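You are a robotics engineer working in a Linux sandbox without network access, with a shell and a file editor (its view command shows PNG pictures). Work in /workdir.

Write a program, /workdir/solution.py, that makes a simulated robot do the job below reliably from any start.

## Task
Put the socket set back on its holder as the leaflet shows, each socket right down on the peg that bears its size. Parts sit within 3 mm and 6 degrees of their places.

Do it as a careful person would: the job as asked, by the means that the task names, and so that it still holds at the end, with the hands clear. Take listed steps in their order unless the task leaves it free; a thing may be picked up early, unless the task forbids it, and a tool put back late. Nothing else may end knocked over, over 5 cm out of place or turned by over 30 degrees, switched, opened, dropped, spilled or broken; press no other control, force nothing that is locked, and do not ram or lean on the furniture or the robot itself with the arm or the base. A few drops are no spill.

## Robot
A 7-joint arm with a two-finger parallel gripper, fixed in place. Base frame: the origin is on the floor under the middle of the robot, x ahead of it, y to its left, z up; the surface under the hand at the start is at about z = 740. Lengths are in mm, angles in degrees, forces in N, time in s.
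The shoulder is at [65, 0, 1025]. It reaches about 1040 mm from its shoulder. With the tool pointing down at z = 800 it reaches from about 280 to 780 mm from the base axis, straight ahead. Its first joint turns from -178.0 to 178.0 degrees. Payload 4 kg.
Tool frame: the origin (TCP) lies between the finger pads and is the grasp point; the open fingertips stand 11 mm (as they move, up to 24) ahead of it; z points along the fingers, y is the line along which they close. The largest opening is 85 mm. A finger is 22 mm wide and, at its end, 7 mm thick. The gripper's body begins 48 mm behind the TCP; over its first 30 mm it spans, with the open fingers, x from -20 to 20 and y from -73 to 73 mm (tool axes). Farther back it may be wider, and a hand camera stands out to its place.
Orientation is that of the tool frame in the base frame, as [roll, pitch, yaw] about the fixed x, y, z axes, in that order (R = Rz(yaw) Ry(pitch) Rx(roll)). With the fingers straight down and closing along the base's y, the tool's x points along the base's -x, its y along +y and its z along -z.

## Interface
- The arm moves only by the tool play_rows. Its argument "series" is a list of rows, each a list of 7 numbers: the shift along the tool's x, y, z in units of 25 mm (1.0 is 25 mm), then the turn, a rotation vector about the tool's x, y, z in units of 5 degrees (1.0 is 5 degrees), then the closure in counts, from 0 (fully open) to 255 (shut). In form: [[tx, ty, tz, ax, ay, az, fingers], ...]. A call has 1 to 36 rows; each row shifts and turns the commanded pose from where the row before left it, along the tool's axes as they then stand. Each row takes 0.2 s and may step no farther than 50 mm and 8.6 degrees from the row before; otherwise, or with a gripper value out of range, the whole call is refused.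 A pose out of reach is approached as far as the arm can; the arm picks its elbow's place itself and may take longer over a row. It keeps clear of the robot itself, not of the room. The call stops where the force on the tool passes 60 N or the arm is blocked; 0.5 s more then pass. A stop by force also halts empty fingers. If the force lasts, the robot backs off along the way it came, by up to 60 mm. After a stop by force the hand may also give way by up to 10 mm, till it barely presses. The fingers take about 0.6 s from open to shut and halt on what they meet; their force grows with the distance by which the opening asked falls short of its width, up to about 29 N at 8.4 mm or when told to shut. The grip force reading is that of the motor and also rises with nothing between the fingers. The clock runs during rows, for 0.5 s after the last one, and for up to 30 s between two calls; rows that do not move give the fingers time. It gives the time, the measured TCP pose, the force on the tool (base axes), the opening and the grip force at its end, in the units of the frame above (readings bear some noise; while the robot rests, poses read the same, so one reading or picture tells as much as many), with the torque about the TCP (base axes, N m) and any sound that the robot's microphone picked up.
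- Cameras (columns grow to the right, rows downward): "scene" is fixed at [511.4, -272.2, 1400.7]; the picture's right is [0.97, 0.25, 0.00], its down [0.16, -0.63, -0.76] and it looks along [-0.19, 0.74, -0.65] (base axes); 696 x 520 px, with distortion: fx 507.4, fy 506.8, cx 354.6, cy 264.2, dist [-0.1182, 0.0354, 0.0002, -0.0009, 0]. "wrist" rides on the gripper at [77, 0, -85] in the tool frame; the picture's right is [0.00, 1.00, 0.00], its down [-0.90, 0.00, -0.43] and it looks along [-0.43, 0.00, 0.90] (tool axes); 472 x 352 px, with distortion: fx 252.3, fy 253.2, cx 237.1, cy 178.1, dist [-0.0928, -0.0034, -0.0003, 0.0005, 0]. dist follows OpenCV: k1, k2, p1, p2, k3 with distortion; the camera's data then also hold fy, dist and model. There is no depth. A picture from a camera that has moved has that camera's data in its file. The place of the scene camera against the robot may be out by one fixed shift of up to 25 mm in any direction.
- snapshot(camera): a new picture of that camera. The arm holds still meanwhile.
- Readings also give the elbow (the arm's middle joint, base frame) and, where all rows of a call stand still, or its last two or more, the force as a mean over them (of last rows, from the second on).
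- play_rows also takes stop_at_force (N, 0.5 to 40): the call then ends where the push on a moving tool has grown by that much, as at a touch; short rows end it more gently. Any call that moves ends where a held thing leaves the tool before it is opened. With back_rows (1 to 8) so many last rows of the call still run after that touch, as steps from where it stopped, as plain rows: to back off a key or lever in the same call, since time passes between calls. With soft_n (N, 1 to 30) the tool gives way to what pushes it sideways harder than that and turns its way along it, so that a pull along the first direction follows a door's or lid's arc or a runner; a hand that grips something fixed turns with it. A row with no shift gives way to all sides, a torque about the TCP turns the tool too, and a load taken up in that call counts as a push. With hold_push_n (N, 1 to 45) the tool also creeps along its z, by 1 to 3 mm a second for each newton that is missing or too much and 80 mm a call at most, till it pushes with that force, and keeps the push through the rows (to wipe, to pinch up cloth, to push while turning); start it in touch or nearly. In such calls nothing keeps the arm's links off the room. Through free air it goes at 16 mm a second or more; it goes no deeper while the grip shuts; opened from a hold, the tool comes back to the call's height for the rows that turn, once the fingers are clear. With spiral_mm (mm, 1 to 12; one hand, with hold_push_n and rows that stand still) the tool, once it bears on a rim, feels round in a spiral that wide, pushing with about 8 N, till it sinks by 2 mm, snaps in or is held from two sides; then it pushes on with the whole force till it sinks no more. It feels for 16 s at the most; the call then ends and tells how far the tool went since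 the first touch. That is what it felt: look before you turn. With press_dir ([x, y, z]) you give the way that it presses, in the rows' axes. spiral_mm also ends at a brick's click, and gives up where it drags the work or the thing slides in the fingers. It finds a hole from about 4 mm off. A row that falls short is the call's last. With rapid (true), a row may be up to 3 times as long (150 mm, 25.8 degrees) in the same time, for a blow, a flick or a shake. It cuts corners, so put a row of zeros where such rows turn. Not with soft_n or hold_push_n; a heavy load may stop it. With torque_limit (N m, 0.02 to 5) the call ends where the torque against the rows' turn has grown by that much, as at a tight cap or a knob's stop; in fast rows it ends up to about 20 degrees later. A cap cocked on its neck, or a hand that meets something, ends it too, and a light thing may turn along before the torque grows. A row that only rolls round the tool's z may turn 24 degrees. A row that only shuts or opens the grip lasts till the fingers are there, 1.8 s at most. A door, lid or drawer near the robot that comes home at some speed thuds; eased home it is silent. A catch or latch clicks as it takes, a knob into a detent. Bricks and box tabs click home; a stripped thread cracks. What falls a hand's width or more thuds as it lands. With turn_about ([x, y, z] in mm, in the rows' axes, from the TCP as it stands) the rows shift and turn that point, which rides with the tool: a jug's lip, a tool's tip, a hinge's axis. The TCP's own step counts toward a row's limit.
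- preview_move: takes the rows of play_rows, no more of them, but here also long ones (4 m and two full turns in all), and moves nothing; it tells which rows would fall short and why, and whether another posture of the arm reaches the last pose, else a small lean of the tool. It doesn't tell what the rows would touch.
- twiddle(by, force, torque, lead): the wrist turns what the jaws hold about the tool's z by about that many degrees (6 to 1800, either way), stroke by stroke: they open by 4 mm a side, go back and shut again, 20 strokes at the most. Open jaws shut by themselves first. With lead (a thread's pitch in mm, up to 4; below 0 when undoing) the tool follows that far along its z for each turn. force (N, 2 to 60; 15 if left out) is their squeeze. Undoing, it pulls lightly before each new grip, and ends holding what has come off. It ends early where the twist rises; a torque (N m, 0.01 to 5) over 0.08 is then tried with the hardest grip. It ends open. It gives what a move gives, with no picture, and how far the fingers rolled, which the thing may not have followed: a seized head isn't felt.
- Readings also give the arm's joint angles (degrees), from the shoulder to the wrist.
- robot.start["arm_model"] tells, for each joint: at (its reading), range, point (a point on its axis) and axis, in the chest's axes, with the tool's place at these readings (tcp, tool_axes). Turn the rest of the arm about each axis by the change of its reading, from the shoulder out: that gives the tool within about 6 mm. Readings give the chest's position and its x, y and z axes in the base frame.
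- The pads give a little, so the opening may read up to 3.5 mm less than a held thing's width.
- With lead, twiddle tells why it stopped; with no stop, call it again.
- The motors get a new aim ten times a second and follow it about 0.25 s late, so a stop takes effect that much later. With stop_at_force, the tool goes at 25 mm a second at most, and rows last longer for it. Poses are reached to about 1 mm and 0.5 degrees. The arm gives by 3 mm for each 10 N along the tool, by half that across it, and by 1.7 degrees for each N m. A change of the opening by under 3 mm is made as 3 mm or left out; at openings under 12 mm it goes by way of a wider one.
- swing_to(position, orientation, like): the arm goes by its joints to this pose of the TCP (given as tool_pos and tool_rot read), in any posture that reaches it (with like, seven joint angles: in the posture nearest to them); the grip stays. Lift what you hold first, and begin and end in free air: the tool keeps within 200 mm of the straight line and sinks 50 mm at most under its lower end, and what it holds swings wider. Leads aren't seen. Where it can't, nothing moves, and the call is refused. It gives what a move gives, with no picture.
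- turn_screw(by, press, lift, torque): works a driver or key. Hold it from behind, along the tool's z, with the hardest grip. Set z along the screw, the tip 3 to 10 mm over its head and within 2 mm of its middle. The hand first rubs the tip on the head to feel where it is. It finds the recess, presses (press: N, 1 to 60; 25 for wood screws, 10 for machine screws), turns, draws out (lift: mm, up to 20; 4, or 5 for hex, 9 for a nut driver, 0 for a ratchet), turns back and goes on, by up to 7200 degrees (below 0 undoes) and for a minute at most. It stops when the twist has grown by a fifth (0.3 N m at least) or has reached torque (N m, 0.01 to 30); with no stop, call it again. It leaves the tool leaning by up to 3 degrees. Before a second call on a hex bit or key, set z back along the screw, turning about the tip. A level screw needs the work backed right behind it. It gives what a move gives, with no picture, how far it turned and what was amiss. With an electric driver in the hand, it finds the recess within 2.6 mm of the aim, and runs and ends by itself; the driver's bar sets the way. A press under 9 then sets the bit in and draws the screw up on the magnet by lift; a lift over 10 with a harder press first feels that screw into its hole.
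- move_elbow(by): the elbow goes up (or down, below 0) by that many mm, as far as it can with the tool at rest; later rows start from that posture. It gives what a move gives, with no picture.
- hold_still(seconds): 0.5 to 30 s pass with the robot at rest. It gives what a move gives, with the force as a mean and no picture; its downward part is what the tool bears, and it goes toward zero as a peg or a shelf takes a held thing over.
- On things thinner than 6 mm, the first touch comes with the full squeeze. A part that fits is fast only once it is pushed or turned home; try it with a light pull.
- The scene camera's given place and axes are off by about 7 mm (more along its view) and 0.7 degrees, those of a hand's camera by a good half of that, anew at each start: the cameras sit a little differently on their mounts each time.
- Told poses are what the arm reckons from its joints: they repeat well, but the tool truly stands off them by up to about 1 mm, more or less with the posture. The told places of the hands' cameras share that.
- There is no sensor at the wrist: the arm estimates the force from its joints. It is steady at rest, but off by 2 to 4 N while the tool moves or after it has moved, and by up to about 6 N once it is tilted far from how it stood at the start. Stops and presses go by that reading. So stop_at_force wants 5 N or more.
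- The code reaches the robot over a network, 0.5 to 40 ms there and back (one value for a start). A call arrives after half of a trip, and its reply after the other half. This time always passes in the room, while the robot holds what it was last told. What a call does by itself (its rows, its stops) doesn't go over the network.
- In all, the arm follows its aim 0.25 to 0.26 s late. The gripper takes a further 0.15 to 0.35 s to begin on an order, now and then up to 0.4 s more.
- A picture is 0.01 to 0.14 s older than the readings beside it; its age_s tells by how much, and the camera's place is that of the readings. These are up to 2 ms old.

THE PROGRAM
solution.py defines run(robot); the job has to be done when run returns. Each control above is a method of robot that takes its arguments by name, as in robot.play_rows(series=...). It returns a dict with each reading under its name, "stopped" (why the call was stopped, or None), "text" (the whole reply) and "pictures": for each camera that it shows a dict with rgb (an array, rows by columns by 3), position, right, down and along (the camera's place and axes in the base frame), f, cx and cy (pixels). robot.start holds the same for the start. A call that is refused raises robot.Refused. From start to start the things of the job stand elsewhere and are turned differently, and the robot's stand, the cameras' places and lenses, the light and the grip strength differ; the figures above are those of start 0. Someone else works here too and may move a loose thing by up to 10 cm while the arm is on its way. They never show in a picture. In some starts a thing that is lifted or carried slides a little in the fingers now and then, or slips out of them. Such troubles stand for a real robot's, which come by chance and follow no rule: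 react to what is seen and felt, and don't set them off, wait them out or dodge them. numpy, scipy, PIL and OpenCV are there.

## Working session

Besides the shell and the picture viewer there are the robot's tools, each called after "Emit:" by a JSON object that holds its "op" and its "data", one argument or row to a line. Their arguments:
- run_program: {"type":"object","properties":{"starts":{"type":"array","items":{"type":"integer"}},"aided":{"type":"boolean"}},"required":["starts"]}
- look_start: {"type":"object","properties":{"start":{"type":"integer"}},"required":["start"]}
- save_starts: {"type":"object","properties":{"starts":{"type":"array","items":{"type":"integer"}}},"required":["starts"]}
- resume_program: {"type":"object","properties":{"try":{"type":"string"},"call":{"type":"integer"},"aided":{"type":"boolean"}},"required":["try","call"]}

Start 0 reads:
t: 0.0
tool_pos: [73.6, 453.7, 1035.5]
tool_rot: [-180.0, 0.0, -179.9]
ft_force: [0.0, 0.0, 0.0]
torque: [0.0, 0.0, 0.0]
opening: 85.1
grasp_force: 0.0
joint angles: [86.9, 20.7, -1.7, 82.9, 0.6, 76.4, 91.4]
elbow: [73.9, 148.0, 1417.8]
chest position: [-0.1, -0.0, 1024.9]
chest axes: [[1.0, -0.0002, 0.0], [0.0002, 1.0, 0.0], [0.0, 0.0, 1.0]]
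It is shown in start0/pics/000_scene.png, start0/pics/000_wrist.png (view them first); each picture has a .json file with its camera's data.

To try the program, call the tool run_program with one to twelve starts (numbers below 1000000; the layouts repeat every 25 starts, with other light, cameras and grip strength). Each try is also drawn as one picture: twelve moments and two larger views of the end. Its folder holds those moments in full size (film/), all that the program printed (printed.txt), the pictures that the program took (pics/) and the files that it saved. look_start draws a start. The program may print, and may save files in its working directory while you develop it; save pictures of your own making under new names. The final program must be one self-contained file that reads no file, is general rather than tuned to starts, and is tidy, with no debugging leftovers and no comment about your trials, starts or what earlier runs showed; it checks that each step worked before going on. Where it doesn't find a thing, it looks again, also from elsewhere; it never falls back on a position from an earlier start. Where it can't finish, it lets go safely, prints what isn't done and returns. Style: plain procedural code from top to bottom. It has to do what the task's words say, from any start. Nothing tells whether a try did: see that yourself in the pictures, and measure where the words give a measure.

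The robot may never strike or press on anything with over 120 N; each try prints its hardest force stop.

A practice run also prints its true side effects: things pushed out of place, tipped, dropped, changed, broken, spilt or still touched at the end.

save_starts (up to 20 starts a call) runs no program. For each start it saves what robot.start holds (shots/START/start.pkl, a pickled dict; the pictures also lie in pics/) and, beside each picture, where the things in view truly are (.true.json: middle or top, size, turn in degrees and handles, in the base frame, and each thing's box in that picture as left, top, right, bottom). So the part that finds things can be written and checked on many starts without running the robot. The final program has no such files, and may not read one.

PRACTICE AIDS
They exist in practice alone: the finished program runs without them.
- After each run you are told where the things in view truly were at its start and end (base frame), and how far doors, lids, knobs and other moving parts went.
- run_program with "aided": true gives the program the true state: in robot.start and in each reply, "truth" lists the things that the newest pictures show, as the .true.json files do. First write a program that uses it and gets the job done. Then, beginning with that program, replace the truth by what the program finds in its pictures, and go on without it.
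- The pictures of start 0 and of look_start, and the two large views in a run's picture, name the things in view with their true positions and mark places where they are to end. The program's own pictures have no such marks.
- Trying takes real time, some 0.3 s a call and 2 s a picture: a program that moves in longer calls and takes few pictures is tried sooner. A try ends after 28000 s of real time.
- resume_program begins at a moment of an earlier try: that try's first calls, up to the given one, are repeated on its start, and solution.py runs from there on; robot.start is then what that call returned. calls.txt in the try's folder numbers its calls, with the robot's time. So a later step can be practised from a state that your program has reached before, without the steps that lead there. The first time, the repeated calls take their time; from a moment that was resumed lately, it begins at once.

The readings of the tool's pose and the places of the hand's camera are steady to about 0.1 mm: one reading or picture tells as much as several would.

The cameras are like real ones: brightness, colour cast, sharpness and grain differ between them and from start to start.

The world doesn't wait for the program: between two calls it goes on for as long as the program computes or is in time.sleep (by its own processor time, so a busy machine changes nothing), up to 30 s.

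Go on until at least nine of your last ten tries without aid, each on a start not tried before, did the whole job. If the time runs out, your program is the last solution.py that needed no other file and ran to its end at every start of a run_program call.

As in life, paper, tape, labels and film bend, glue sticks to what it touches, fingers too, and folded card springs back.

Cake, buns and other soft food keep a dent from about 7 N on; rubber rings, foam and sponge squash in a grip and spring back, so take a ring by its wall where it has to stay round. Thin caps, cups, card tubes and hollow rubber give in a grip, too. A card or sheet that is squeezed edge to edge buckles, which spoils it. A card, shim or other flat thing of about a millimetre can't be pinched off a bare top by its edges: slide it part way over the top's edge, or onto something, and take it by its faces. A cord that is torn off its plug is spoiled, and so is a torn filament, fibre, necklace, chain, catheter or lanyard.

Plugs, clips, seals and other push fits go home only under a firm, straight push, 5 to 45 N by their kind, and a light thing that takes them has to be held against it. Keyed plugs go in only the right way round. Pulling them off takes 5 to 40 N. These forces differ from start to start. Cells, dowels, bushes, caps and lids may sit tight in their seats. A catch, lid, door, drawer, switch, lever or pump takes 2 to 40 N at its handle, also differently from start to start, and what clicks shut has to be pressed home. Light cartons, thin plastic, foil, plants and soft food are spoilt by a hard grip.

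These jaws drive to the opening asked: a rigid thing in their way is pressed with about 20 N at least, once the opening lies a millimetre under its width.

```bash
cd /workdir; ls -laR . | head -50; cat start0/pics/*.json
```

```text
.:
total 16
drwxr-xr-x  4 agent agent 4096 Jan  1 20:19 .
drwxr-xr-x 22 root  root  4096 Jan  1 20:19 ..
drwxr-xr-x  2 agent agent 4096 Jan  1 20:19 pics
drwxr-xr-x  3 agent agent 4096 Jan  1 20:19 start0

./pics:
total 8
drwxr-xr-x 2 agent agent 4096 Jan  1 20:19 .
drwxr-xr-x 4 agent agent 4096 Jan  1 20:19 ..

./start0:
total 12
drwxr-xr-x 3 agent agent 4096 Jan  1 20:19 .
drwxr-xr-x 4 agent agent 4096 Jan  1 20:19 ..
drwxr-xr-x 2 agent agent 4096 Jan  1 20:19 pics

./start0/pics:
total 708
drwxr-xr-x 2 agent agent   4096 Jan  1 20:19 .
drwxr-xr-x 3 agent agent   4096 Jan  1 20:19 ..
-rw-r--r-- 1 agent agent    272 Jan  1  1970 000_scene.json
-rw-r--r-- 1 agent agent 471617 Jan  1  1970 000_scene.png
-rw-r--r-- 1 agent agent    273 Jan  1  1970 000_wrist.json
-rw-r--r-- 1 agent agent 230078 Jan  1  1970 000_wrist.png
{"position": [511.4, -272.2, 1400.7], "right": [0.969, 0.247, 0.0], "down": [0.1608, -0.6308, -0.7591], "along": [-0.1875, 0.7355, -0.651], "f": 507.4, "cx": 354.6, "cy": 264.2, "fy": 506.8, "dist": [-0.1182, 0.0354, 0.0002, -0.0009, 0], "model": "radial", "age_s": 0.062}{"position": [-3.9, 453.5, 1120.3], "right": [-0.0011, 1.0, -0.0003], "down": [0.9031, 0.0011, 0.4294], "along": [0.4294, 0.0002, -0.9031], "f": 252.3, "cx": 237.1, "cy": 178.1, "fy": 253.2, "dist": [-0.0928, -0.0034, -0.0003, 0.0005, 0], "model": "radial", "age_s": 0.054}
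```

View /workdir/start0/pics/000_scene.png

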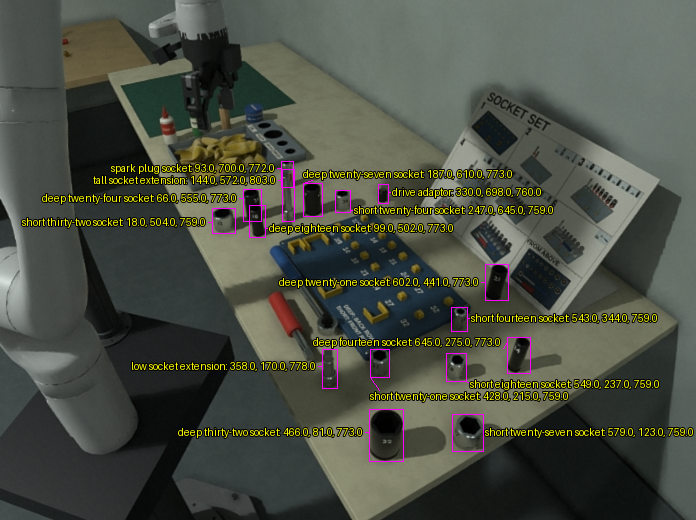

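View /workdir/start0/pics/000_wrist.png

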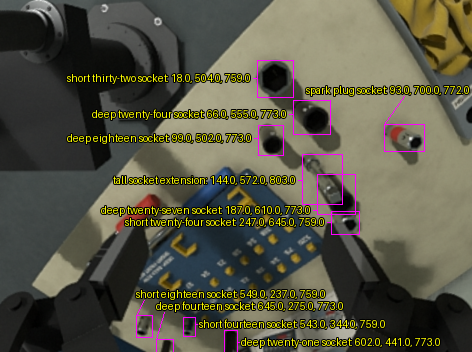

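Emit:
{"op": "save_starts", "data": {
  "starts": [0,1,2,3,4,5,6,7,8,9,10,11,12,13,14,15,16,17,18,19]
}}

```text
shots/0: start.pkl, pics/000_scene.true.json, pics/000_wrist.true.json
shots/1: start.pkl, pics/000_scene.true.json, pics/000_wrist.true.json
shots/2: start.pkl, pics/000_scene.true.json, pics/000_wrist.true.json
shots/3: start.pkl, pics/000_scene.true.json, pics/000_wrist.true.json
shots/4: start.pkl, pics/000_scene.true.json, pics/000_wrist.true.json
shots/5: start.pkl, pics/000_scene.true.json, pics/000_wrist.true.json
shots/6: start.pkl, pics/000_scene.true.json, pics/000_wrist.true.json
shots/7: start.pkl, pics/000_scene.true.json, pics/000_wrist.true.json
shots/8: start.pkl, pics/000_scene.true.json, pics/000_wrist.true.json
shots/9: start.pkl, pics/000_scene.true.json, pics/000_wrist.true.json
shots/10: start.pkl, pics/000_scene.true.json, pics/000_wrist.true.json
shots/11: start.pkl, pics/000_scene.true.json, pics/000_wrist.true.json
shots/12: start.pkl, pics/000_scene.true.json, pics/000_wrist.true.json
shots/13: start.pkl, pics/000_scene.true.json, pics/000_wrist.true.json
shots/14: start.pkl, pics/000_scene.true.json, pics/000_wrist.true.json
shots/15: start.pkl, pics/000_scene.true.json, pics/000_wrist.true.json
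shots/16: start.pkl, pics/000_scene.true.json, pics/000_wrist.true.json
shots/17: start.pkl, pics/000_scene.true.json, pics/000_wrist.true.json
shots/18: start.pkl, pics/000_scene.true.json, pics/000_wrist.true.json
shots/19: start.pkl, pics/000_scene.true.json, pics/000_wrist.true.json
```

```bash
cd /workdir; ls -R shots | head -30; cat shots/0/pics/*scene*.true.json; nproc; free -g; python3 -c "import cv2, scipy, numpy, sys; print(cv2.__version__, scipy.__version__, numpy.__version__, sys.version)"; pip list 2>/dev/null
```

```text
shots:
0
1
10
11
12
13
14
15
16
17
18
19
2
3
4
5
6
7
8
9

shots/0:
pics
start.pkl

shots/0/pics:
000_scene.json
000_scene.png
000_scene.true.json
{"time_s": 0.0, "things": [{"name": "deep fourteen socket", "centre": [645.0, 275.0, 773.0], "size": [22.0, 22.0, 66.0], "yaw": -45.0, "tilt": 0, "foot_top_z": [740.0, 806.0], "box": [507, 337, 530, 373]}, {"name": "short fourteen socket", "centre": [543.0, 344.0, 759.0], "size": [22.0, 22.0, 38.0], "yaw": 42.0, "tilt": 0, "foot_top_z": [740.0, 778.0], "box": [451, 307, 467, 331]}, {"name": "deep eighteen socket", "centre": [99.0, 502.0, 773.0], "size": [26.0, 26.0, 66.0], "yaw": -107.0, "tilt": 0, "foot_top_z": [740.0, 806.0], "box": [249, 205, 265, 237]}, {"name": "short eighteen socket", "centre": [549.0, 237.0, 759.0], "size": [26.0, 26.0, 38.0], "yaw": 78.0, "tilt": 0, "foot_top_z": [740.0, 778.0], "box": [446, 353, 466, 381]}, {"name": "deep twenty-one socket", "centre": [602.0, 441.0, 773.0], "size": [30.0, 30.0, 66.0], "yaw": -127.0, "tilt": 0, "foot_top_z": [740.0, 806.0], "box": [485, 264, 508, 300]}, {"name": "short twenty-one socket", "centre": [428.0, 215.0, 759.0], "size": [30.0, 30.0, 38.0], "yaw": -10.0, "tilt": 0, "foot_top_z": [740.0, 778.0], "box": [370, 349, 389, 377]}, {"name":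 "deep twenty-four socket", "centre": [66.0, 555.0, 773.0], "size": [34.0, 34.0, 66.0], "yaw": 64.0, "tilt": 0, "foot_top_z": [740.0, 806.0], "box": [243, 189, 261, 221]}, {"name": "short twenty-four socket", "centre": [247.0, 645.0, 759.0], "size": [34.0, 34.0, 38.0], "yaw": 38.0, "tilt": 0, "foot_top_z": [740.0, 778.0], "box": [335, 190, 350, 212]}, {"name": "deep twenty-seven socket", "centre": [187.0, 610.0, 773.0], "size": [38.0, 38.0, 66.0], "yaw": 78.0, "tilt": 0, "foot_top_z": [740.0, 806.0], "box": [303, 183, 322, 216]}, {"name": "short twenty-seven socket", "centre": [579.0, 123.0, 759.0], "size": [38.0, 38.0, 38.0], "yaw": -61.0, "tilt": 0, "foot_top_z": [740.0, 778.0], "box": [452, 414, 483, 451]}, {"name": "deep thirty-two socket", "centre": [466.0, 81.0, 773.0], "size": [44.0, 44.0, 66.0], "yaw": 135.0, "tilt": 0, "foot_top_z": [740.0, 806.0], "box": [369, 409, 403, 461]}, {"name": "short thirty-two socket", "centre": [18.0, 504.0, 759.0], "size": [44.0, 44.0, 38.0], "yaw": 126.0, "tilt": 0, "foot_top_z": [740.0, 778.0], "box": [212, 208, 235, 233]}, {"name": "tall socket extension", "centre": [144.0, 572.0, 803.0], "size": [23.0, 23.0, 125.0], "yaw": -67.0, "tilt": 0, "foot_top_z": [740.0, 865.0], "box": [282, 169, 294, 221]}, {"name": "low socket extension", "centre": [358.0, 170.0, 778.0], "size": [23.0, 23.0, 75.0], "yaw": 16.0, "tilt": 0, "foot_top_z": [740.0, 815.0], "box": [322, 349, 337, 388]}, {"name": "spark plug socket", "centre": [93.0, 700.0, 772.0], "size": [23.0, 23.0, 64.0], "yaw": -151.0, "tilt": 0, "foot_top_z": [740.0, 804.0], "box": [281, 161, 293, 187]}, {"name": "drive adaptor", "centre": [330.0, 698.0, 760.0], "size": [23.0, 23.0, 40.0], "yaw": 13.0, "tilt": 0, "foot_top_z": [740.0, 780.0], "box": [378, 184, 388, 203]}]}2
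               total        used        free      shared  buff/cache   available
Mem:               3           0           3           0           0           3
Swap:              0           0           0
4.12.0 1.16.1 2.3.5 3.13.15 (main, Aug  5 2026, 12:25:43) [GCC 15.3.0]
```

```bash
cd /workdir; cat > /tmp/a.py <<'E'
import pickle,json
d=pickle.load(open('shots/0/start.pkl','rb'))
for k,v in d.items():
    if k!='pictures': print(k, repr(v)[:3000])
for k,v in d['pictures'].items():
    print(k,{a:(b if a!='rgb' else b.shape) for a,b in v.items()})
import cv2
for s in range(20):
    d=pickle.load(open(f'shots/{s}/start.pkl','rb'))
    print(s,d['tool_pos'],d['tool_rot'],d['pictures']['scene']['position'],d['pictures']['scene']['rgb'].shape,d['pictures']['wrist']['rgb'].shape,d['pictures']['wrist']['f'],d['pictures']['scene']['f'])
    t=json.load(open(f'shots/{s}/pics/000_scene.true.json'))
    print('   ',[(x['name'],x['size'][0],x['size'][2]) for x in t['things']], t['things'][0]['foot_top_z'])
E
python3 /tmp/a.py; python3 -c "
import cv2
im=cv2.imread('shots/0/pics/000_scene.png')
cv2.imwrite('/tmp/v.png',cv2.resize(im[60:480,180:660],None,fx=3,fy=3,interpolation=cv2.INTER_CUBIC))"
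```

```text
stopped None
text 't: 0.0\ntool_pos: [73.6, 453.7, 1035.5]\ntool_rot: [-180.0, 0.0, -179.9]\nft_force: [0.0, 0.0, 0.0]\ntorque: [0.0, 0.0, 0.0]\nopening: 85.1\ngrasp_force: 0.0\njoint angles: [86.9, 20.7, -1.7, 82.9, 0.6, 76.4, 91.4]\nelbow: [73.9, 148.0, 1417.8]\nchest position: [-0.1, -0.0, 1024.9]\nchest axes: [[1.0, -0.0002, 0.0], [0.0002, 1.0, 0.0], [0.0, 0.0, 1.0]]'
t 0.0
tool_pos [73.6, 453.7, 1035.5]
tool_rot [-180.0, 0.0, -179.9]
ft_force [0.0, 0.0, 0.0]
torque [0.0, 0.0, 0.0]
opening 85.1
grasp_force 0.0
joint angles [86.9, 20.7, -1.7, 82.9, 0.6, 76.4, 91.4]
elbow [73.9, 148.0, 1417.8]
chest position [-0.1, -0.0, 1024.9]
chest axes [[1.0, -0.0002, 0.0], [0.0002, 1.0, 0.0], [0.0, 0.0, 1.0]]
arm_model {'at': [86.86, 20.69, -1.74, 82.88, 0.59, 76.43, 91.44], 'range': [[-175.0, 175.0], [-126.0, 126.0], [-175.0, 175.0], [2.0, 145.0], [-175.0, 175.0], [-117.0, 117.0], [-175.0, 175.0]], 'point': [[60.0, 0.0, -128.4], [65.4, -0.3, 0.0], [75.8, 73.6, 196.8], [73.5, 147.9, 393.7], [72.0, 350.7, 344.9], [74.2, 453.6, 320.1], [73.9, 453.6, 152.6]], 'axis': [[0.0, 0.0, 1.0], [-0.9985, 0.0548, 0.0], [-0.0194, -0.3527, -0.9355], [-0.9996, 0.0264, 0.0107], [-0.0231, -0.9718, 0.2345], [-0.9997, 0.024, 0.0008], [0.0008, -0.0001, 1.0]], 'slides': [False, False, False, False, False, False, False], 'tcp': [73.8, 453.7, 10.6], 'tool_axes': [[-1.0, -0.0011, 0.0008], [-0.0011, 1.0, 0.0001], [-0.0008, 0.0001, -1.0]]}
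scene {'position': array([ 511.4, -272.2, 1400.7]), 'right': array([0.969, 0.247, 0.   ]), 'down': array([ 0.1608, -0.6308, -0.7591]), 'along': array([-0.1875,  0.7355, -0.651 ]), 'f': 507.4, 'cx': 354.6, 'cy': 264.2, 'fy': 506.8, 'dist': array([-0.1182,  0.0354,  0.0002, -0.0009,  0.    ]), 'model': 'radial', 'age_s': 0.062, 'rgb': (520, 696, 3)}
wrist {'position': array([  -3.9,  453.5, 1120.3]), 'right': array([-1.1e-03,  1.0e+00, -3.0e-04]), 'down': array([0.9031, 0.0011, 0.4294]), 'along': array([ 4.294e-01,  2.000e-04, -9.031e-01]), 'f': 252.3, 'cx': 237.1, 'cy': 178.1, 'fy': 253.2, 'dist': array([-0.0928, -0.0034, -0.0003,  0.0005,  0.    ]), 'model': 'radial', 'age_s': 0.054, 'rgb': (352, 472, 3)}
0 [73.6, 453.7, 1035.5] [-180.0, 0.0, -179.9] [ 511.4 -272.2 1400.7] (520, 696, 3) (352, 472, 3) 252.3 507.4
    [('deep fourteen socket', 22.0, 66.0), ('short fourteen socket', 22.0, 38.0), ('deep eighteen socket', 26.0, 66.0), ('short eighteen socket', 26.0, 38.0), ('deep twenty-one socket', 30.0, 66.0), ('short twenty-one socket', 30.0, 38.0), ('deep twenty-four socket', 34.0, 66.0), ('short twenty-four socket', 34.0, 38.0), ('deep twenty-seven socket', 38.0, 66.0), ('short twenty-seven socket', 38.0, 38.0), ('deep thirty-two socket', 44.0, 66.0), ('short thirty-two socket', 44.0, 38.0), ('tall socket extension', 23.0, 125.0), ('low socket extension', 23.0, 75.0), ('spark plug socket', 23.0, 64.0), ('drive adaptor', 23.0, 40.0)] [740.0, 806.0]
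1 [425.1, 175.0, 1006.6] [179.8, -0.1, 179.9] [-524.2  982.3 1609.8] (520, 696, 3) (352, 472, 3) 252.3 626.5
    [('deep fourteen socket', 22.0, 66.0), ('short fourteen socket', 22.0, 38.0), ('deep eighteen socket', 26.0, 66.0), ('short eighteen socket', 26.0, 38.0), ('deep twenty-one socket', 30.0, 66.0), ('short twenty-one socket', 30.0, 38.0), ('deep twenty-four socket', 34.0, 66.0), ('short twenty-four socket', 34.0, 38.0), ('deep twenty-seven socket', 38.0, 66.0), ('short twenty-seven socket', 38.0, 38.0), ('deep thirty-two socket', 44.0, 66.0), ('short thirty-two socket', 44.0, 38.0), ('tall socket extension', 23.0, 125.0), ('low socket extension', 23.0, 75.0), ('spark plug socket', 23.0, 64.0), ('drive adaptor', 23.0, 40.0)] [740.0, 806.0]
2 [444.1, 285.0, 1038.8] [180.0, 0.0, 180.0] [-718.   566.5 1617.8] (520, 696, 3) (352, 472, 3) 252.3 626.5
    [('deep fourteen socket', 22.0, 66.0), ('short fourteen socket', 22.0, 38.0), ('deep eighteen socket', 26.0, 66.0), ('short eighteen socket', 26.0, 38.0), ('deep twenty-one socket', 30.0, 66.0), ('short twenty-one socket', 30.0, 38.0), ('deep twenty-four socket', 34.0, 66.0), ('short twenty-four socket', 34.0, 38.0), ('deep twenty-seven socket', 38.0, 66.0), ('short twenty-seven socket', 38.0, 38.0), ('deep thirty-two socket', 44.0, 66.0), ('short thirty-two socket', 44.0, 38.0), ('tall socket extension', 23.0, 125.0), ('low socket extension', 23.0, 75.0), ('spark plug socket', 23.0, 64.0), ('drive adaptor', 23.0, 40.0)] [740.0, 806.0]
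3 [439.7, 9.8, 1077.6] [180.0, -0.1, 179.9] [  -8.3  512.9 1520. ] (520, 696, 3) (352, 472, 3) 252.3 511.7
    [('deep fourteen socket', 22.0, 66.0), ('short fourteen socket', 22.0, 38.0), ('deep eighteen socket', 26.0, 66.0), ('short eighteen socket', 26.0, 38.0), ('deep twenty-one socket', 30.0, 66.0), ('short twenty-one socket', 30.0, 38.0), ('deep twenty-four socket', 34.0, 66.0), ('short twenty-four socket', 34.0, 38.0), ('deep twenty-seven socket', 38.0, 66.0), ('short twenty-seven socket', 38.0, 38.0), ('deep thirty-two socket', 44.0, 66.0), ('short thirty-two socket', 44.0, 38.0), ('tall socket extension', 23.0, 125.0), ('low socket extension', 23.0, 75.0), ('spark plug socket', 23.0, 64.0), ('drive adaptor', 23.0, 40.0)] [740.0, 806.0]
4 [178.8, 447.6, 1002.3] [180.0, 0.0, -180.0] [ 464.7 -417.8 1791.9] (520, 696, 3) (352, 472, 3) 252.3 626.5
    [('deep fourteen socket', 22.0, 66.0), ('short fourteen socket', 22.0, 38.0), ('deep eighteen socket', 26.0, 66.0), ('short eighteen socket', 26.0, 38.0), ('deep twenty-one socket', 30.0, 66.0), ('short twenty-one socket', 30.0, 38.0), ('deep twenty-four socket', 34.0, 66.0), ('short twenty-four socket', 34.0, 38.0), ('deep twenty-seven socket', 38.0, 66.0), ('short twenty-seven socket', 38.0, 38.0), ('deep thirty-two socket', 44.0, 66.0), ('short thirty-two socket', 44.0, 38.0), ('tall socket extension', 23.0, 125.0), ('low socket extension', 23.0, 75.0), ('spark plug socket', 23.0, 64.0), ('drive adaptor', 23.0, 40.0)] [740.0, 806.0]
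5 [53.6, 465.6, 985.7] [-179.9, 0.0, -180.0] [ 528.  -597.8 1535.3] (520, 696, 3) (352, 472, 3) 252.3 626.5
    [('deep fourteen socket', 22.0, 66.0), ('short fourteen socket', 22.0, 38.0), ('deep eighteen socket', 26.0, 66.0), ('short eighteen socket', 26.0, 38.0), ('deep twenty-one socket', 30.0, 66.0), ('short twenty-one socket', 30.0, 38.0), ('deep twenty-four socket', 34.0, 66.0), ('short twenty-four socket', 34.0, 38.0), ('deep twenty-seven socket', 38.0, 66.0), ('short twenty-seven socket', 38.0, 38.0), ('deep thirty-two socket', 44.0, 66.0), ('short thirty-two socket', 44.0, 38.0), ('tall socket extension', 23.0, 125.0), ('low socket extension', 23.0, 75.0), ('spark plug socket', 23.0, 64.0), ('drive adaptor', 23.0, 40.0)] [740.0, 806.0]
6 [147.9, 433.5, 1086.6] [180.0, 0.0, -180.0] [-725.9  671.7 1538. ] (520, 696, 3) (352, 472, 3) 252.3 626.5
    [('deep fourteen socket', 22.0, 66.0), ('short fourteen socket', 22.0, 38.0), ('deep eighteen socket', 26.0, 66.0), ('short eighteen socket', 26.0, 38.0), ('deep twenty-one socket', 30.0, 66.0), ('short twenty-one socket', 30.0, 38.0), ('deep twenty-four socket', 34.0, 66.0), ('short twenty-four socket', 34.0, 38.0), ('deep twenty-seven socket', 38.0, 66.0), ('short twenty-seven socket', 38.0, 38.0), ('deep thirty-two socket', 44.0, 66.0), ('short thirty-two socket', 44.0, 38.0), ('tall socket extension', 23.0, 125.0), ('low socket extension', 23.0, 75.0), ('spark plug socket', 23.0, 64.0), ('drive adaptor', 23.0, 40.0)] [740.0, 806.0]
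7 [301.5, 336.5, 1040.1] [180.0, 0.0, 180.0] [-693.3  819.9 1522.8] (520, 696, 3) (352, 472, 3) 252.3 626.5
    [('deep fourteen socket', 22.0, 66.0), ('short fourteen socket', 22.0, 38.0), ('deep eighteen socket', 26.0, 66.0), ('short eighteen socket', 26.0, 38.0), ('deep twenty-one socket', 30.0, 66.0), ('short twenty-one socket', 30.0, 38.0), ('deep twenty-four socket', 34.0, 66.0), ('short twenty-four socket', 34.0, 38.0), ('deep twenty-seven socket', 38.0, 66.0), ('short twenty-seven socket', 38.0, 38.0), ('deep thirty-two socket', 44.0, 66.0), ('short thirty-two socket', 44.0, 38.0), ('tall socket extension', 23.0, 125.0), ('low socket extension', 23.0, 75.0), ('spark plug socket', 23.0, 64.0), ('drive adaptor', 23.0, 40.0)] [740.0, 806.0]
8 [355.9, 291.0, 1064.7] [-180.0, 0.0, -180.0] [-293.5  351.  1503.4] (520, 696, 3) (352, 472, 3) 252.3 552.5
    [('deep fourteen socket', 22.0, 66.0), ('short fourteen socket', 22.0, 38.0), ('deep eighteen socket', 26.0, 66.0), ('short eighteen socket', 26.0, 38.0), ('deep twenty-one socket', 30.0, 66.0), ('short twenty-one socket', 30.0, 38.0), ('deep twenty-four socket', 34.0, 66.0), ('short twenty-four socket', 34.0, 38.0), ('deep twenty-seven socket', 38.0, 66.0), ('short twenty-seven socket', 38.0, 38.0), ('deep thirty-two socket', 44.0, 66.0), ('short thirty-two socket', 44.0, 38.0), ('tall socket extension', 23.0, 125.0), ('low socket extension', 23.0, 75.0), ('spark plug socket', 23.0, 64.0), ('drive adaptor', 23.0, 40.0)] [740.0, 806.0]
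9 [171.9, 426.4, 1070.8] [-179.9, 0.0, 180.0] [ 649.5 -153.2 1371.2] (520, 696, 3) (352, 472, 3) 252.3 503.0
    [('deep fourteen socket', 22.0, 66.0), ('short fourteen socket', 22.0, 38.0), ('deep eighteen socket', 26.0, 66.0), ('short eighteen socket', 26.0, 38.0), ('deep twenty-one socket', 30.0, 66.0), ('short twenty-one socket', 30.0, 38.0), ('deep twenty-four socket', 34.0, 66.0), ('short twenty-four socket', 34.0, 38.0), ('deep twenty-seven socket', 38.0, 66.0), ('short twenty-seven socket', 38.0, 38.0), ('deep thirty-two socket', 44.0, 66.0), ('short thirty-two socket', 44.0, 38.0), ('tall socket extension', 23.0, 125.0), ('low socket extension', 23.0, 75.0), ('spark plug socket', 23.0, 64.0), ('drive adaptor', 23.0, 40.0)] [740.0, 806.0]
10 [448.7, 184.9, 1059.4] [179.9, 0.1, 180.0] [-268.   450.1 1499.2] (520, 696, 3) (352, 472, 3) 252.3 508.7
    [('deep fourteen socket', 22.0, 66.0), ('short fourteen socket', 22.0, 38.0), ('deep eighteen socket', 26.0, 66.0), ('short eighteen socket', 26.0, 38.0), ('deep twenty-one socket', 30.0, 66.0), ('short twenty-one socket', 30.0, 38.0), ('deep twenty-four socket', 34.0, 66.0), ('short twenty-four socket', 34.0, 38.0), ('deep twenty-seven socket', 38.0, 66.0), ('short twenty-seven socket', 38.0, 38.0), ('deep thirty-two socket', 44.0, 66.0), ('short thirty-two socket', 44.0, 38.0), ('tall socket extension', 23.0, 125.0), ('low socket extension', 23.0, 75.0), ('spark plug socket', 23.0, 64.0), ('drive adaptor', 23.0, 40.0)] [740.0, 806.0]
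11 [216.6, 392.7, 1031.4] [179.9, -0.1, 179.9] [ 660.7 -324.3 1835.1] (520, 696, 3) (352, 472, 3) 252.3 626.5
    [('deep fourteen socket', 22.0, 66.0), ('short fourteen socket', 22.0, 38.0), ('deep eighteen socket', 26.0, 66.0), ('short eighteen socket', 26.0, 38.0), ('deep twenty-one socket', 30.0, 66.0), ('short twenty-one socket', 30.0, 38.0), ('deep twenty-four socket', 34.0, 66.0), ('short twenty-four socket', 34.0, 38.0), ('deep twenty-seven socket', 38.0, 66.0), ('short twenty-seven socket', 38.0, 38.0), ('deep thirty-two socket', 44.0, 66.0), ('short thirty-two socket', 44.0, 38.0), ('tall socket extension', 23.0, 125.0), ('low socket extension', 23.0, 75.0), ('spark plug socket', 23.0, 64.0), ('drive adaptor', 23.0, 40.0)] [740.0, 806.0]
12 [523.2, 145.4, 1081.6] [-180.0, -0.1, -180.0] [ -84.1  455.1 1625.7] (520, 696, 3) (352, 472, 3) 252.3 441.3
    [('deep fourteen socket', 22.0, 66.0), ('short fourteen socket', 22.0, 38.0), ('deep eighteen socket', 26.0, 66.0), ('short eighteen socket', 26.0, 38.0), ('deep twenty-one socket', 30.0, 66.0), ('short twenty-one socket', 30.0, 38.0), ('deep twenty-four socket', 34.0, 66.0), ('short twenty-four socket', 34.0, 38.0), ('deep twenty-seven socket', 38.0, 66.0), ('short twenty-seven socket', 38.0, 38.0), ('deep thirty-two socket', 44.0, 66.0), ('short thirty-two socket', 44.0, 38.0), ('tall socket extension', 23.0, 125.0), ('low socket extension', 23.0, 75.0), ('spark plug socket', 23.0, 64.0), ('drive adaptor', 23.0, 40.0)] [740.0, 806.0]
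13 [296.0, 331.8, 1052.4] [-180.0, -0.1, 179.9] [-399.9  768.8 1608.8] (520, 696, 3) (352, 472, 3) 252.3 626.5
    [('deep fourteen socket', 22.0, 66.0), ('short fourteen socket', 22.0, 38.0), ('deep eighteen socket', 26.0, 66.0), ('short eighteen socket', 26.0, 38.0), ('deep twenty-one socket', 30.0, 66.0), ('short twenty-one socket', 30.0, 38.0), ('deep twenty-four socket', 34.0, 66.0), ('short twenty-four socket', 34.0, 38.0), ('deep twenty-seven socket', 38.0, 66.0), ('short twenty-seven socket', 38.0, 38.0), ('deep thirty-two socket', 44.0, 66.0), ('short thirty-two socket', 44.0, 38.0), ('tall socket extension', 23.0, 125.0), ('low socket extension', 23.0, 75.0), ('spark plug socket', 23.0, 64.0), ('drive adaptor', 23.0, 40.0)] [740.0, 806.0]
14 [399.7, 288.0, 1093.1] [-180.0, 0.0, -180.0] [ 136.2 -532.5 1456.5] (520, 696, 3) (352, 472, 3) 252.3 475.4
    [('deep fourteen socket', 22.0, 66.0), ('short fourteen socket', 22.0, 38.0), ('deep eighteen socket', 26.0, 66.0), ('short eighteen socket', 26.0, 38.0), ('deep twenty-one socket', 30.0, 66.0), ('short twenty-one socket', 30.0, 38.0), ('deep twenty-four socket', 34.0, 66.0), ('short twenty-four socket', 34.0, 38.0), ('deep twenty-seven socket', 38.0, 66.0), ('short twenty-seven socket', 38.0, 38.0), ('deep thirty-two socket', 44.0, 66.0), ('short thirty-two socket', 44.0, 38.0), ('tall socket extension', 23.0, 125.0), ('low socket extension', 23.0, 75.0), ('spark plug socket', 23.0, 64.0), ('drive adaptor', 23.0, 40.0)] [740.0, 806.0]
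15 [289.7, 357.7, 1087.6] [-180.0, 0.0, -180.0] [ 351.9 -351.3 1640.8] (520, 696, 3) (352, 472, 3) 252.3 503.8
    [('deep fourteen socket', 22.0, 66.0), ('short fourteen socket', 22.0, 38.0), ('deep eighteen socket', 26.0, 66.0), ('short eighteen socket', 26.0, 38.0), ('deep twenty-one socket', 30.0, 66.0), ('short twenty-one socket', 30.0, 38.0), ('deep twenty-four socket', 34.0, 66.0), ('short twenty-four socket', 34.0, 38.0), ('deep twenty-seven socket', 38.0, 66.0), ('short twenty-seven socket', 38.0, 38.0), ('deep thirty-two socket', 44.0, 66.0), ('short thirty-two socket', 44.0, 38.0), ('tall socket extension', 23.0, 125.0), ('low socket extension', 23.0, 75.0), ('spark plug socket', 23.0, 64.0), ('drive adaptor', 23.0, 40.0)] [740.0, 806.0]
16 [460.5, -13.4, 1075.1] [-180.0, 0.1, 179.9] [ -87.4  631.4 1454.4] (520, 696, 3) (352, 472, 3) 252.3 595.7
    [('deep fourteen socket', 22.0, 66.0), ('short fourteen socket', 22.0, 38.0), ('deep eighteen socket', 26.0, 66.0), ('short eighteen socket', 26.0, 38.0), ('deep twenty-one socket', 30.0, 66.0), ('short twenty-one socket', 30.0, 38.0), ('deep twenty-four socket', 34.0, 66.0), ('short twenty-four socket', 34.0, 38.0), ('deep twenty-seven socket', 38.0, 66.0), ('short twenty-seven socket', 38.0, 38.0), ('deep thirty-two socket', 44.0, 66.0), ('short thirty-two socket', 44.0, 38.0), ('tall socket extension', 23.0, 125.0), ('low socket extension', 23.0, 75.0), ('spark plug socket', 23.0, 64.0), ('drive adaptor', 23.0, 40.0)] [740.0, 806.0]
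17 [127.9, 442.3, 1014.3] [179.9, -0.1, 179.9] [ 440.6 -471.8 1757.7] (520, 696, 3) (352, 472, 3) 252.3 626.5
    [('deep fourteen socket', 22.0, 66.0), ('short fourteen socket', 22.0, 38.0), ('deep eighteen socket', 26.0, 66.0), ('short eighteen socket', 26.0, 38.0), ('deep twenty-one socket', 30.0, 66.0), ('short twenty-one socket', 30.0, 38.0), ('deep twenty-four socket', 34.0, 66.0), ('short twenty-four socket', 34.0, 38.0), ('deep twenty-seven socket', 38.0, 66.0), ('short twenty-seven socket', 38.0, 38.0), ('deep thirty-two socket', 44.0, 66.0), ('short thirty-two socket', 44.0, 38.0), ('tall socket extension', 23.0, 125.0), ('low socket extension', 23.0, 75.0), ('spark plug socket', 23.0, 64.0), ('drive adaptor', 23.0, 40.0)] [740.0, 806.0]
18 [62.3, 455.3, 1060.4] [179.9, 0.1, 180.0] [ 532.6  -66.3 1516.6] (520, 696, 3) (352, 472, 3) 252.3 474.5
    [('deep fourteen socket', 22.0, 66.0), ('short fourteen socket', 22.0, 38.0), ('deep eighteen socket', 26.0, 66.0), ('short eighteen socket', 26.0, 38.0), ('deep twenty-one socket', 30.0, 66.0), ('short twenty-one socket', 30.0, 38.0), ('deep twenty-four socket', 34.0, 66.0), ('short twenty-four socket', 34.0, 38.0), ('deep twenty-seven socket', 38.0, 66.0), ('short twenty-seven socket', 38.0, 38.0), ('deep thirty-two socket', 44.0, 66.0), ('short thirty-two socket', 44.0, 38.0), ('tall socket extension', 23.0, 125.0), ('low socket extension', 23.0, 75.0), ('spark plug socket', 23.0, 64.0), ('drive adaptor', 23.0, 40.0)] [740.0, 806.0]
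19 [321.4, 326.0, 1032.9] [180.0, 0.0, -180.0] [-315.8  505.1 1526.9] (520, 696, 3) (352, 472, 3) 252.3 509.1
    [('deep fourteen socket', 22.0, 66.0), ('short fourteen socket', 22.0, 38.0), ('deep eighteen socket', 26.0, 66.0), ('short eighteen socket', 26.0, 38.0), ('deep twenty-one socket', 30.0, 66.0), ('short twenty-one socket', 30.0, 38.0), ('deep twenty-four socket', 34.0, 66.0), ('short twenty-four socket', 34.0, 38.0), ('deep twenty-seven socket', 38.0, 66.0), ('short twenty-seven socket', 38.0, 38.0), ('deep thirty-two socket', 44.0, 66.0), ('short thirty-two socket', 44.0, 38.0), ('tall socket extension', 23.0, 125.0), ('low socket extension', 23.0, 75.0), ('spark plug socket', 23.0, 64.0), ('drive adaptor', 23.0, 40.0)] [740.0, 806.0]
```

View /tmp/v.png

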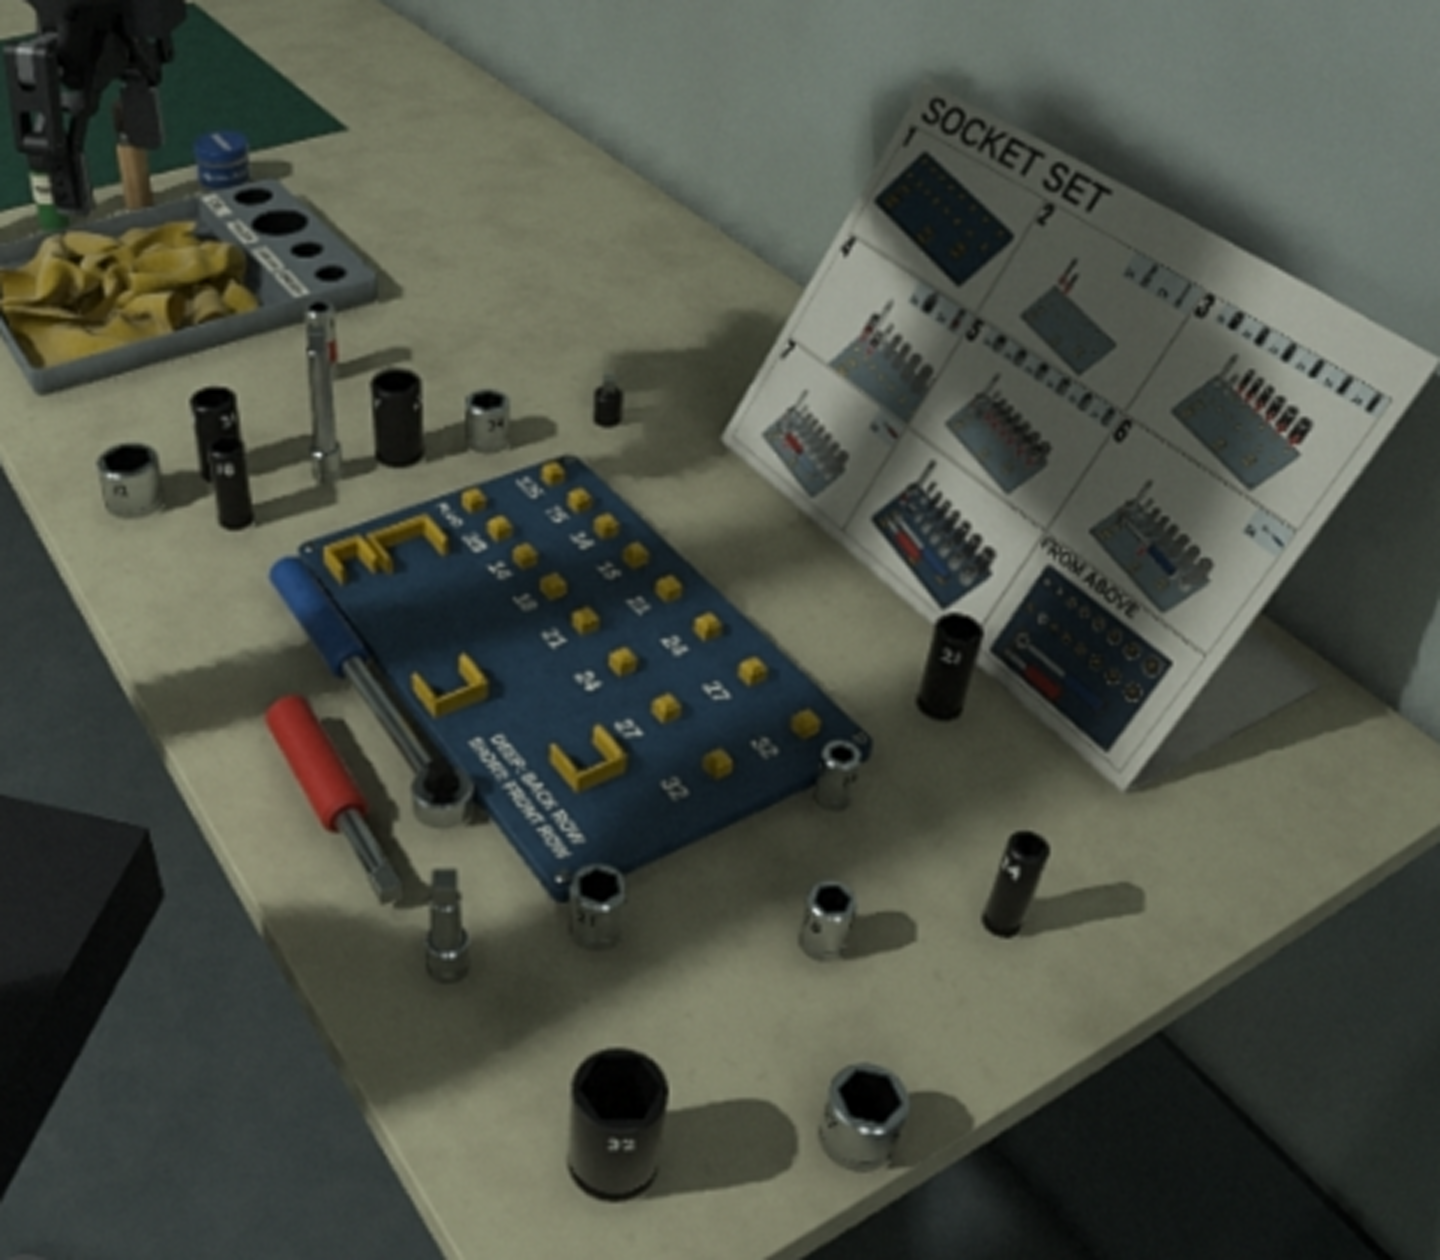

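```bash
cd /workdir; python3 -c "
import cv2,numpy as np
ims=[cv2.imread(f'shots/{s}/pics/000_scene.png') for s in range(1,7)]
cv2.imwrite('/tmp/v.png',np.vstack([np.hstack(ims[:3]),np.hstack(ims[3:])]))"; cat shots/0/pics/000_wrist.true.json | head -c 600; python3 -c "
import json
for s in range(3):
  t=json.load(open(f'shots/{s}/pics/000_scene.true.json')); print(t.keys())"
```

```text
{"time_s": 0.0, "things": [{"name": "deep fourteen socket", "centre": [645.0, 275.0, 773.0], "size": [22.0, 22.0, 66.0], "yaw": -45.0, "tilt": 0, "foot_top_z": [740.0, 806.0], "box": [156, 339, 173, 366]}, {"name": "short fourteen socket", "centre": [543.0, 344.0, 759.0], "size": [22.0, 22.0, 38.0], "yaw": 42.0, "tilt": 0, "foot_top_z": [740.0, 778.0], "box": [183, 317, 195, 336]}, {"name": "deep eighteen socket", "centre": [99.0, 502.0, 773.0], "size": [26.0, 26.0, 66.0], "yaw": -107.0, "tilt": 0, "foot_top_z": [740.0, 806.0], "box": [258, 125, 283, 155]}, {"name": "short eighteen socket", "cdict_keys(['time_s', 'things'])
dict_keys(['time_s', 'things'])
dict_keys(['time_s', 'things'])
```

View /tmp/v.png

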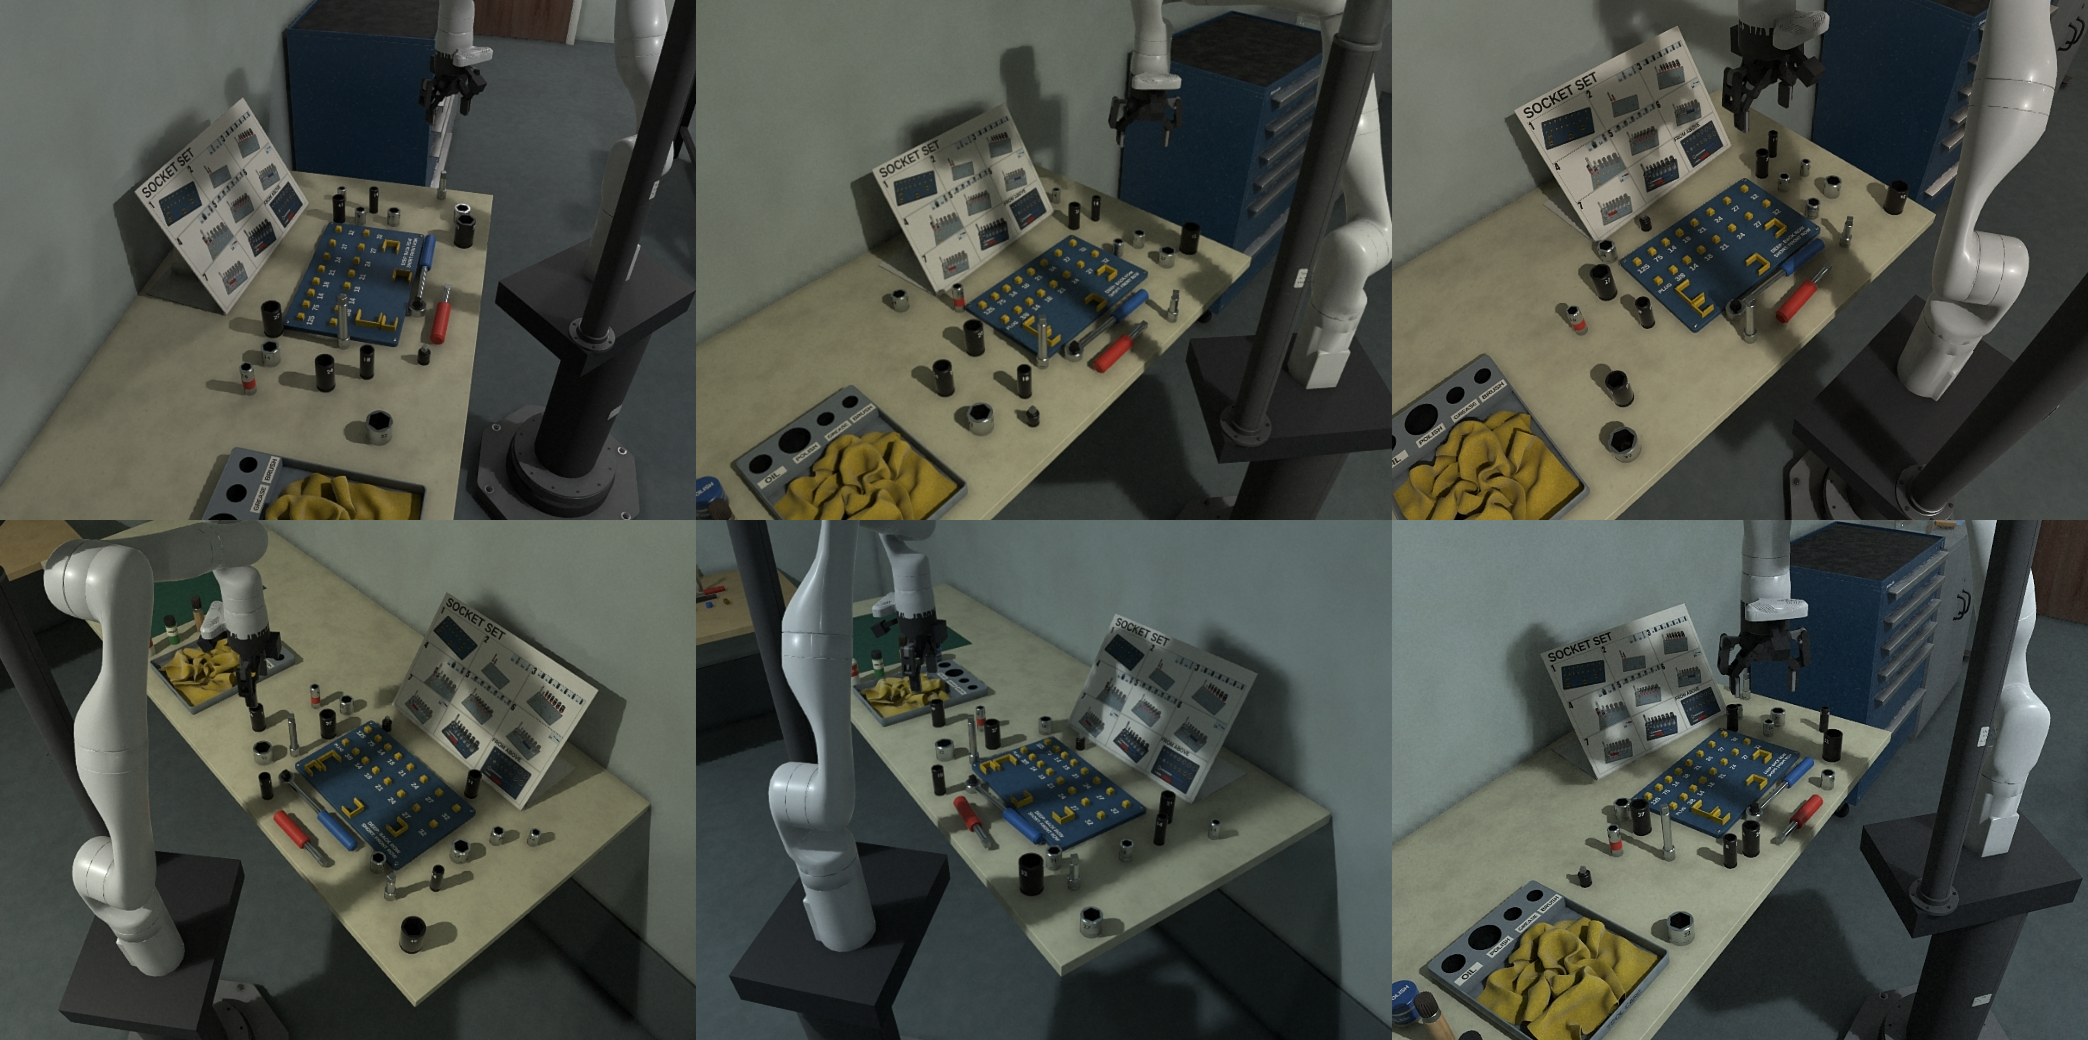

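Emit:
{"op": "save_starts", "data": {
  "starts": [20,21,22,23,24]
}}

```text
shots/20: start.pkl, pics/000_scene.true.json, pics/000_wrist.true.json
shots/21: start.pkl, pics/000_scene.true.json, pics/000_wrist.true.json
shots/22: start.pkl, pics/000_scene.true.json, pics/000_wrist.true.json
shots/23: start.pkl, pics/000_scene.true.json, pics/000_wrist.true.json
shots/24: start.pkl, pics/000_scene.true.json, pics/000_wrist.true.json
```

Emit:
{"op": "look_start", "data": {
  "start": 3
}}

```text
t: 0.0
tool_pos: [439.7, 9.8, 1077.6]
tool_rot: [180.0, -0.1, 179.9]
ft_force: [0.0, 0.0, 0.0]
torque: [0.0, 0.0, 0.0]
opening: 85.1
grasp_force: 0.1
joint angles: [123.5, -35.9, 83.4, 91.7, 35.6, 92.6, 140.1]
elbow: [201.8, -195.2, 1369.1]
chest position: [0.0, -0.2, 1024.8]
chest axes: [[1.0, 0.0, 0.0], [0.0, 1.0, 0.0], [0.0, 0.0, 1.0]]
pictures: runs/003_start3/pics/000_scene.png, runs/003_start3/pics/000_wrist.png
```

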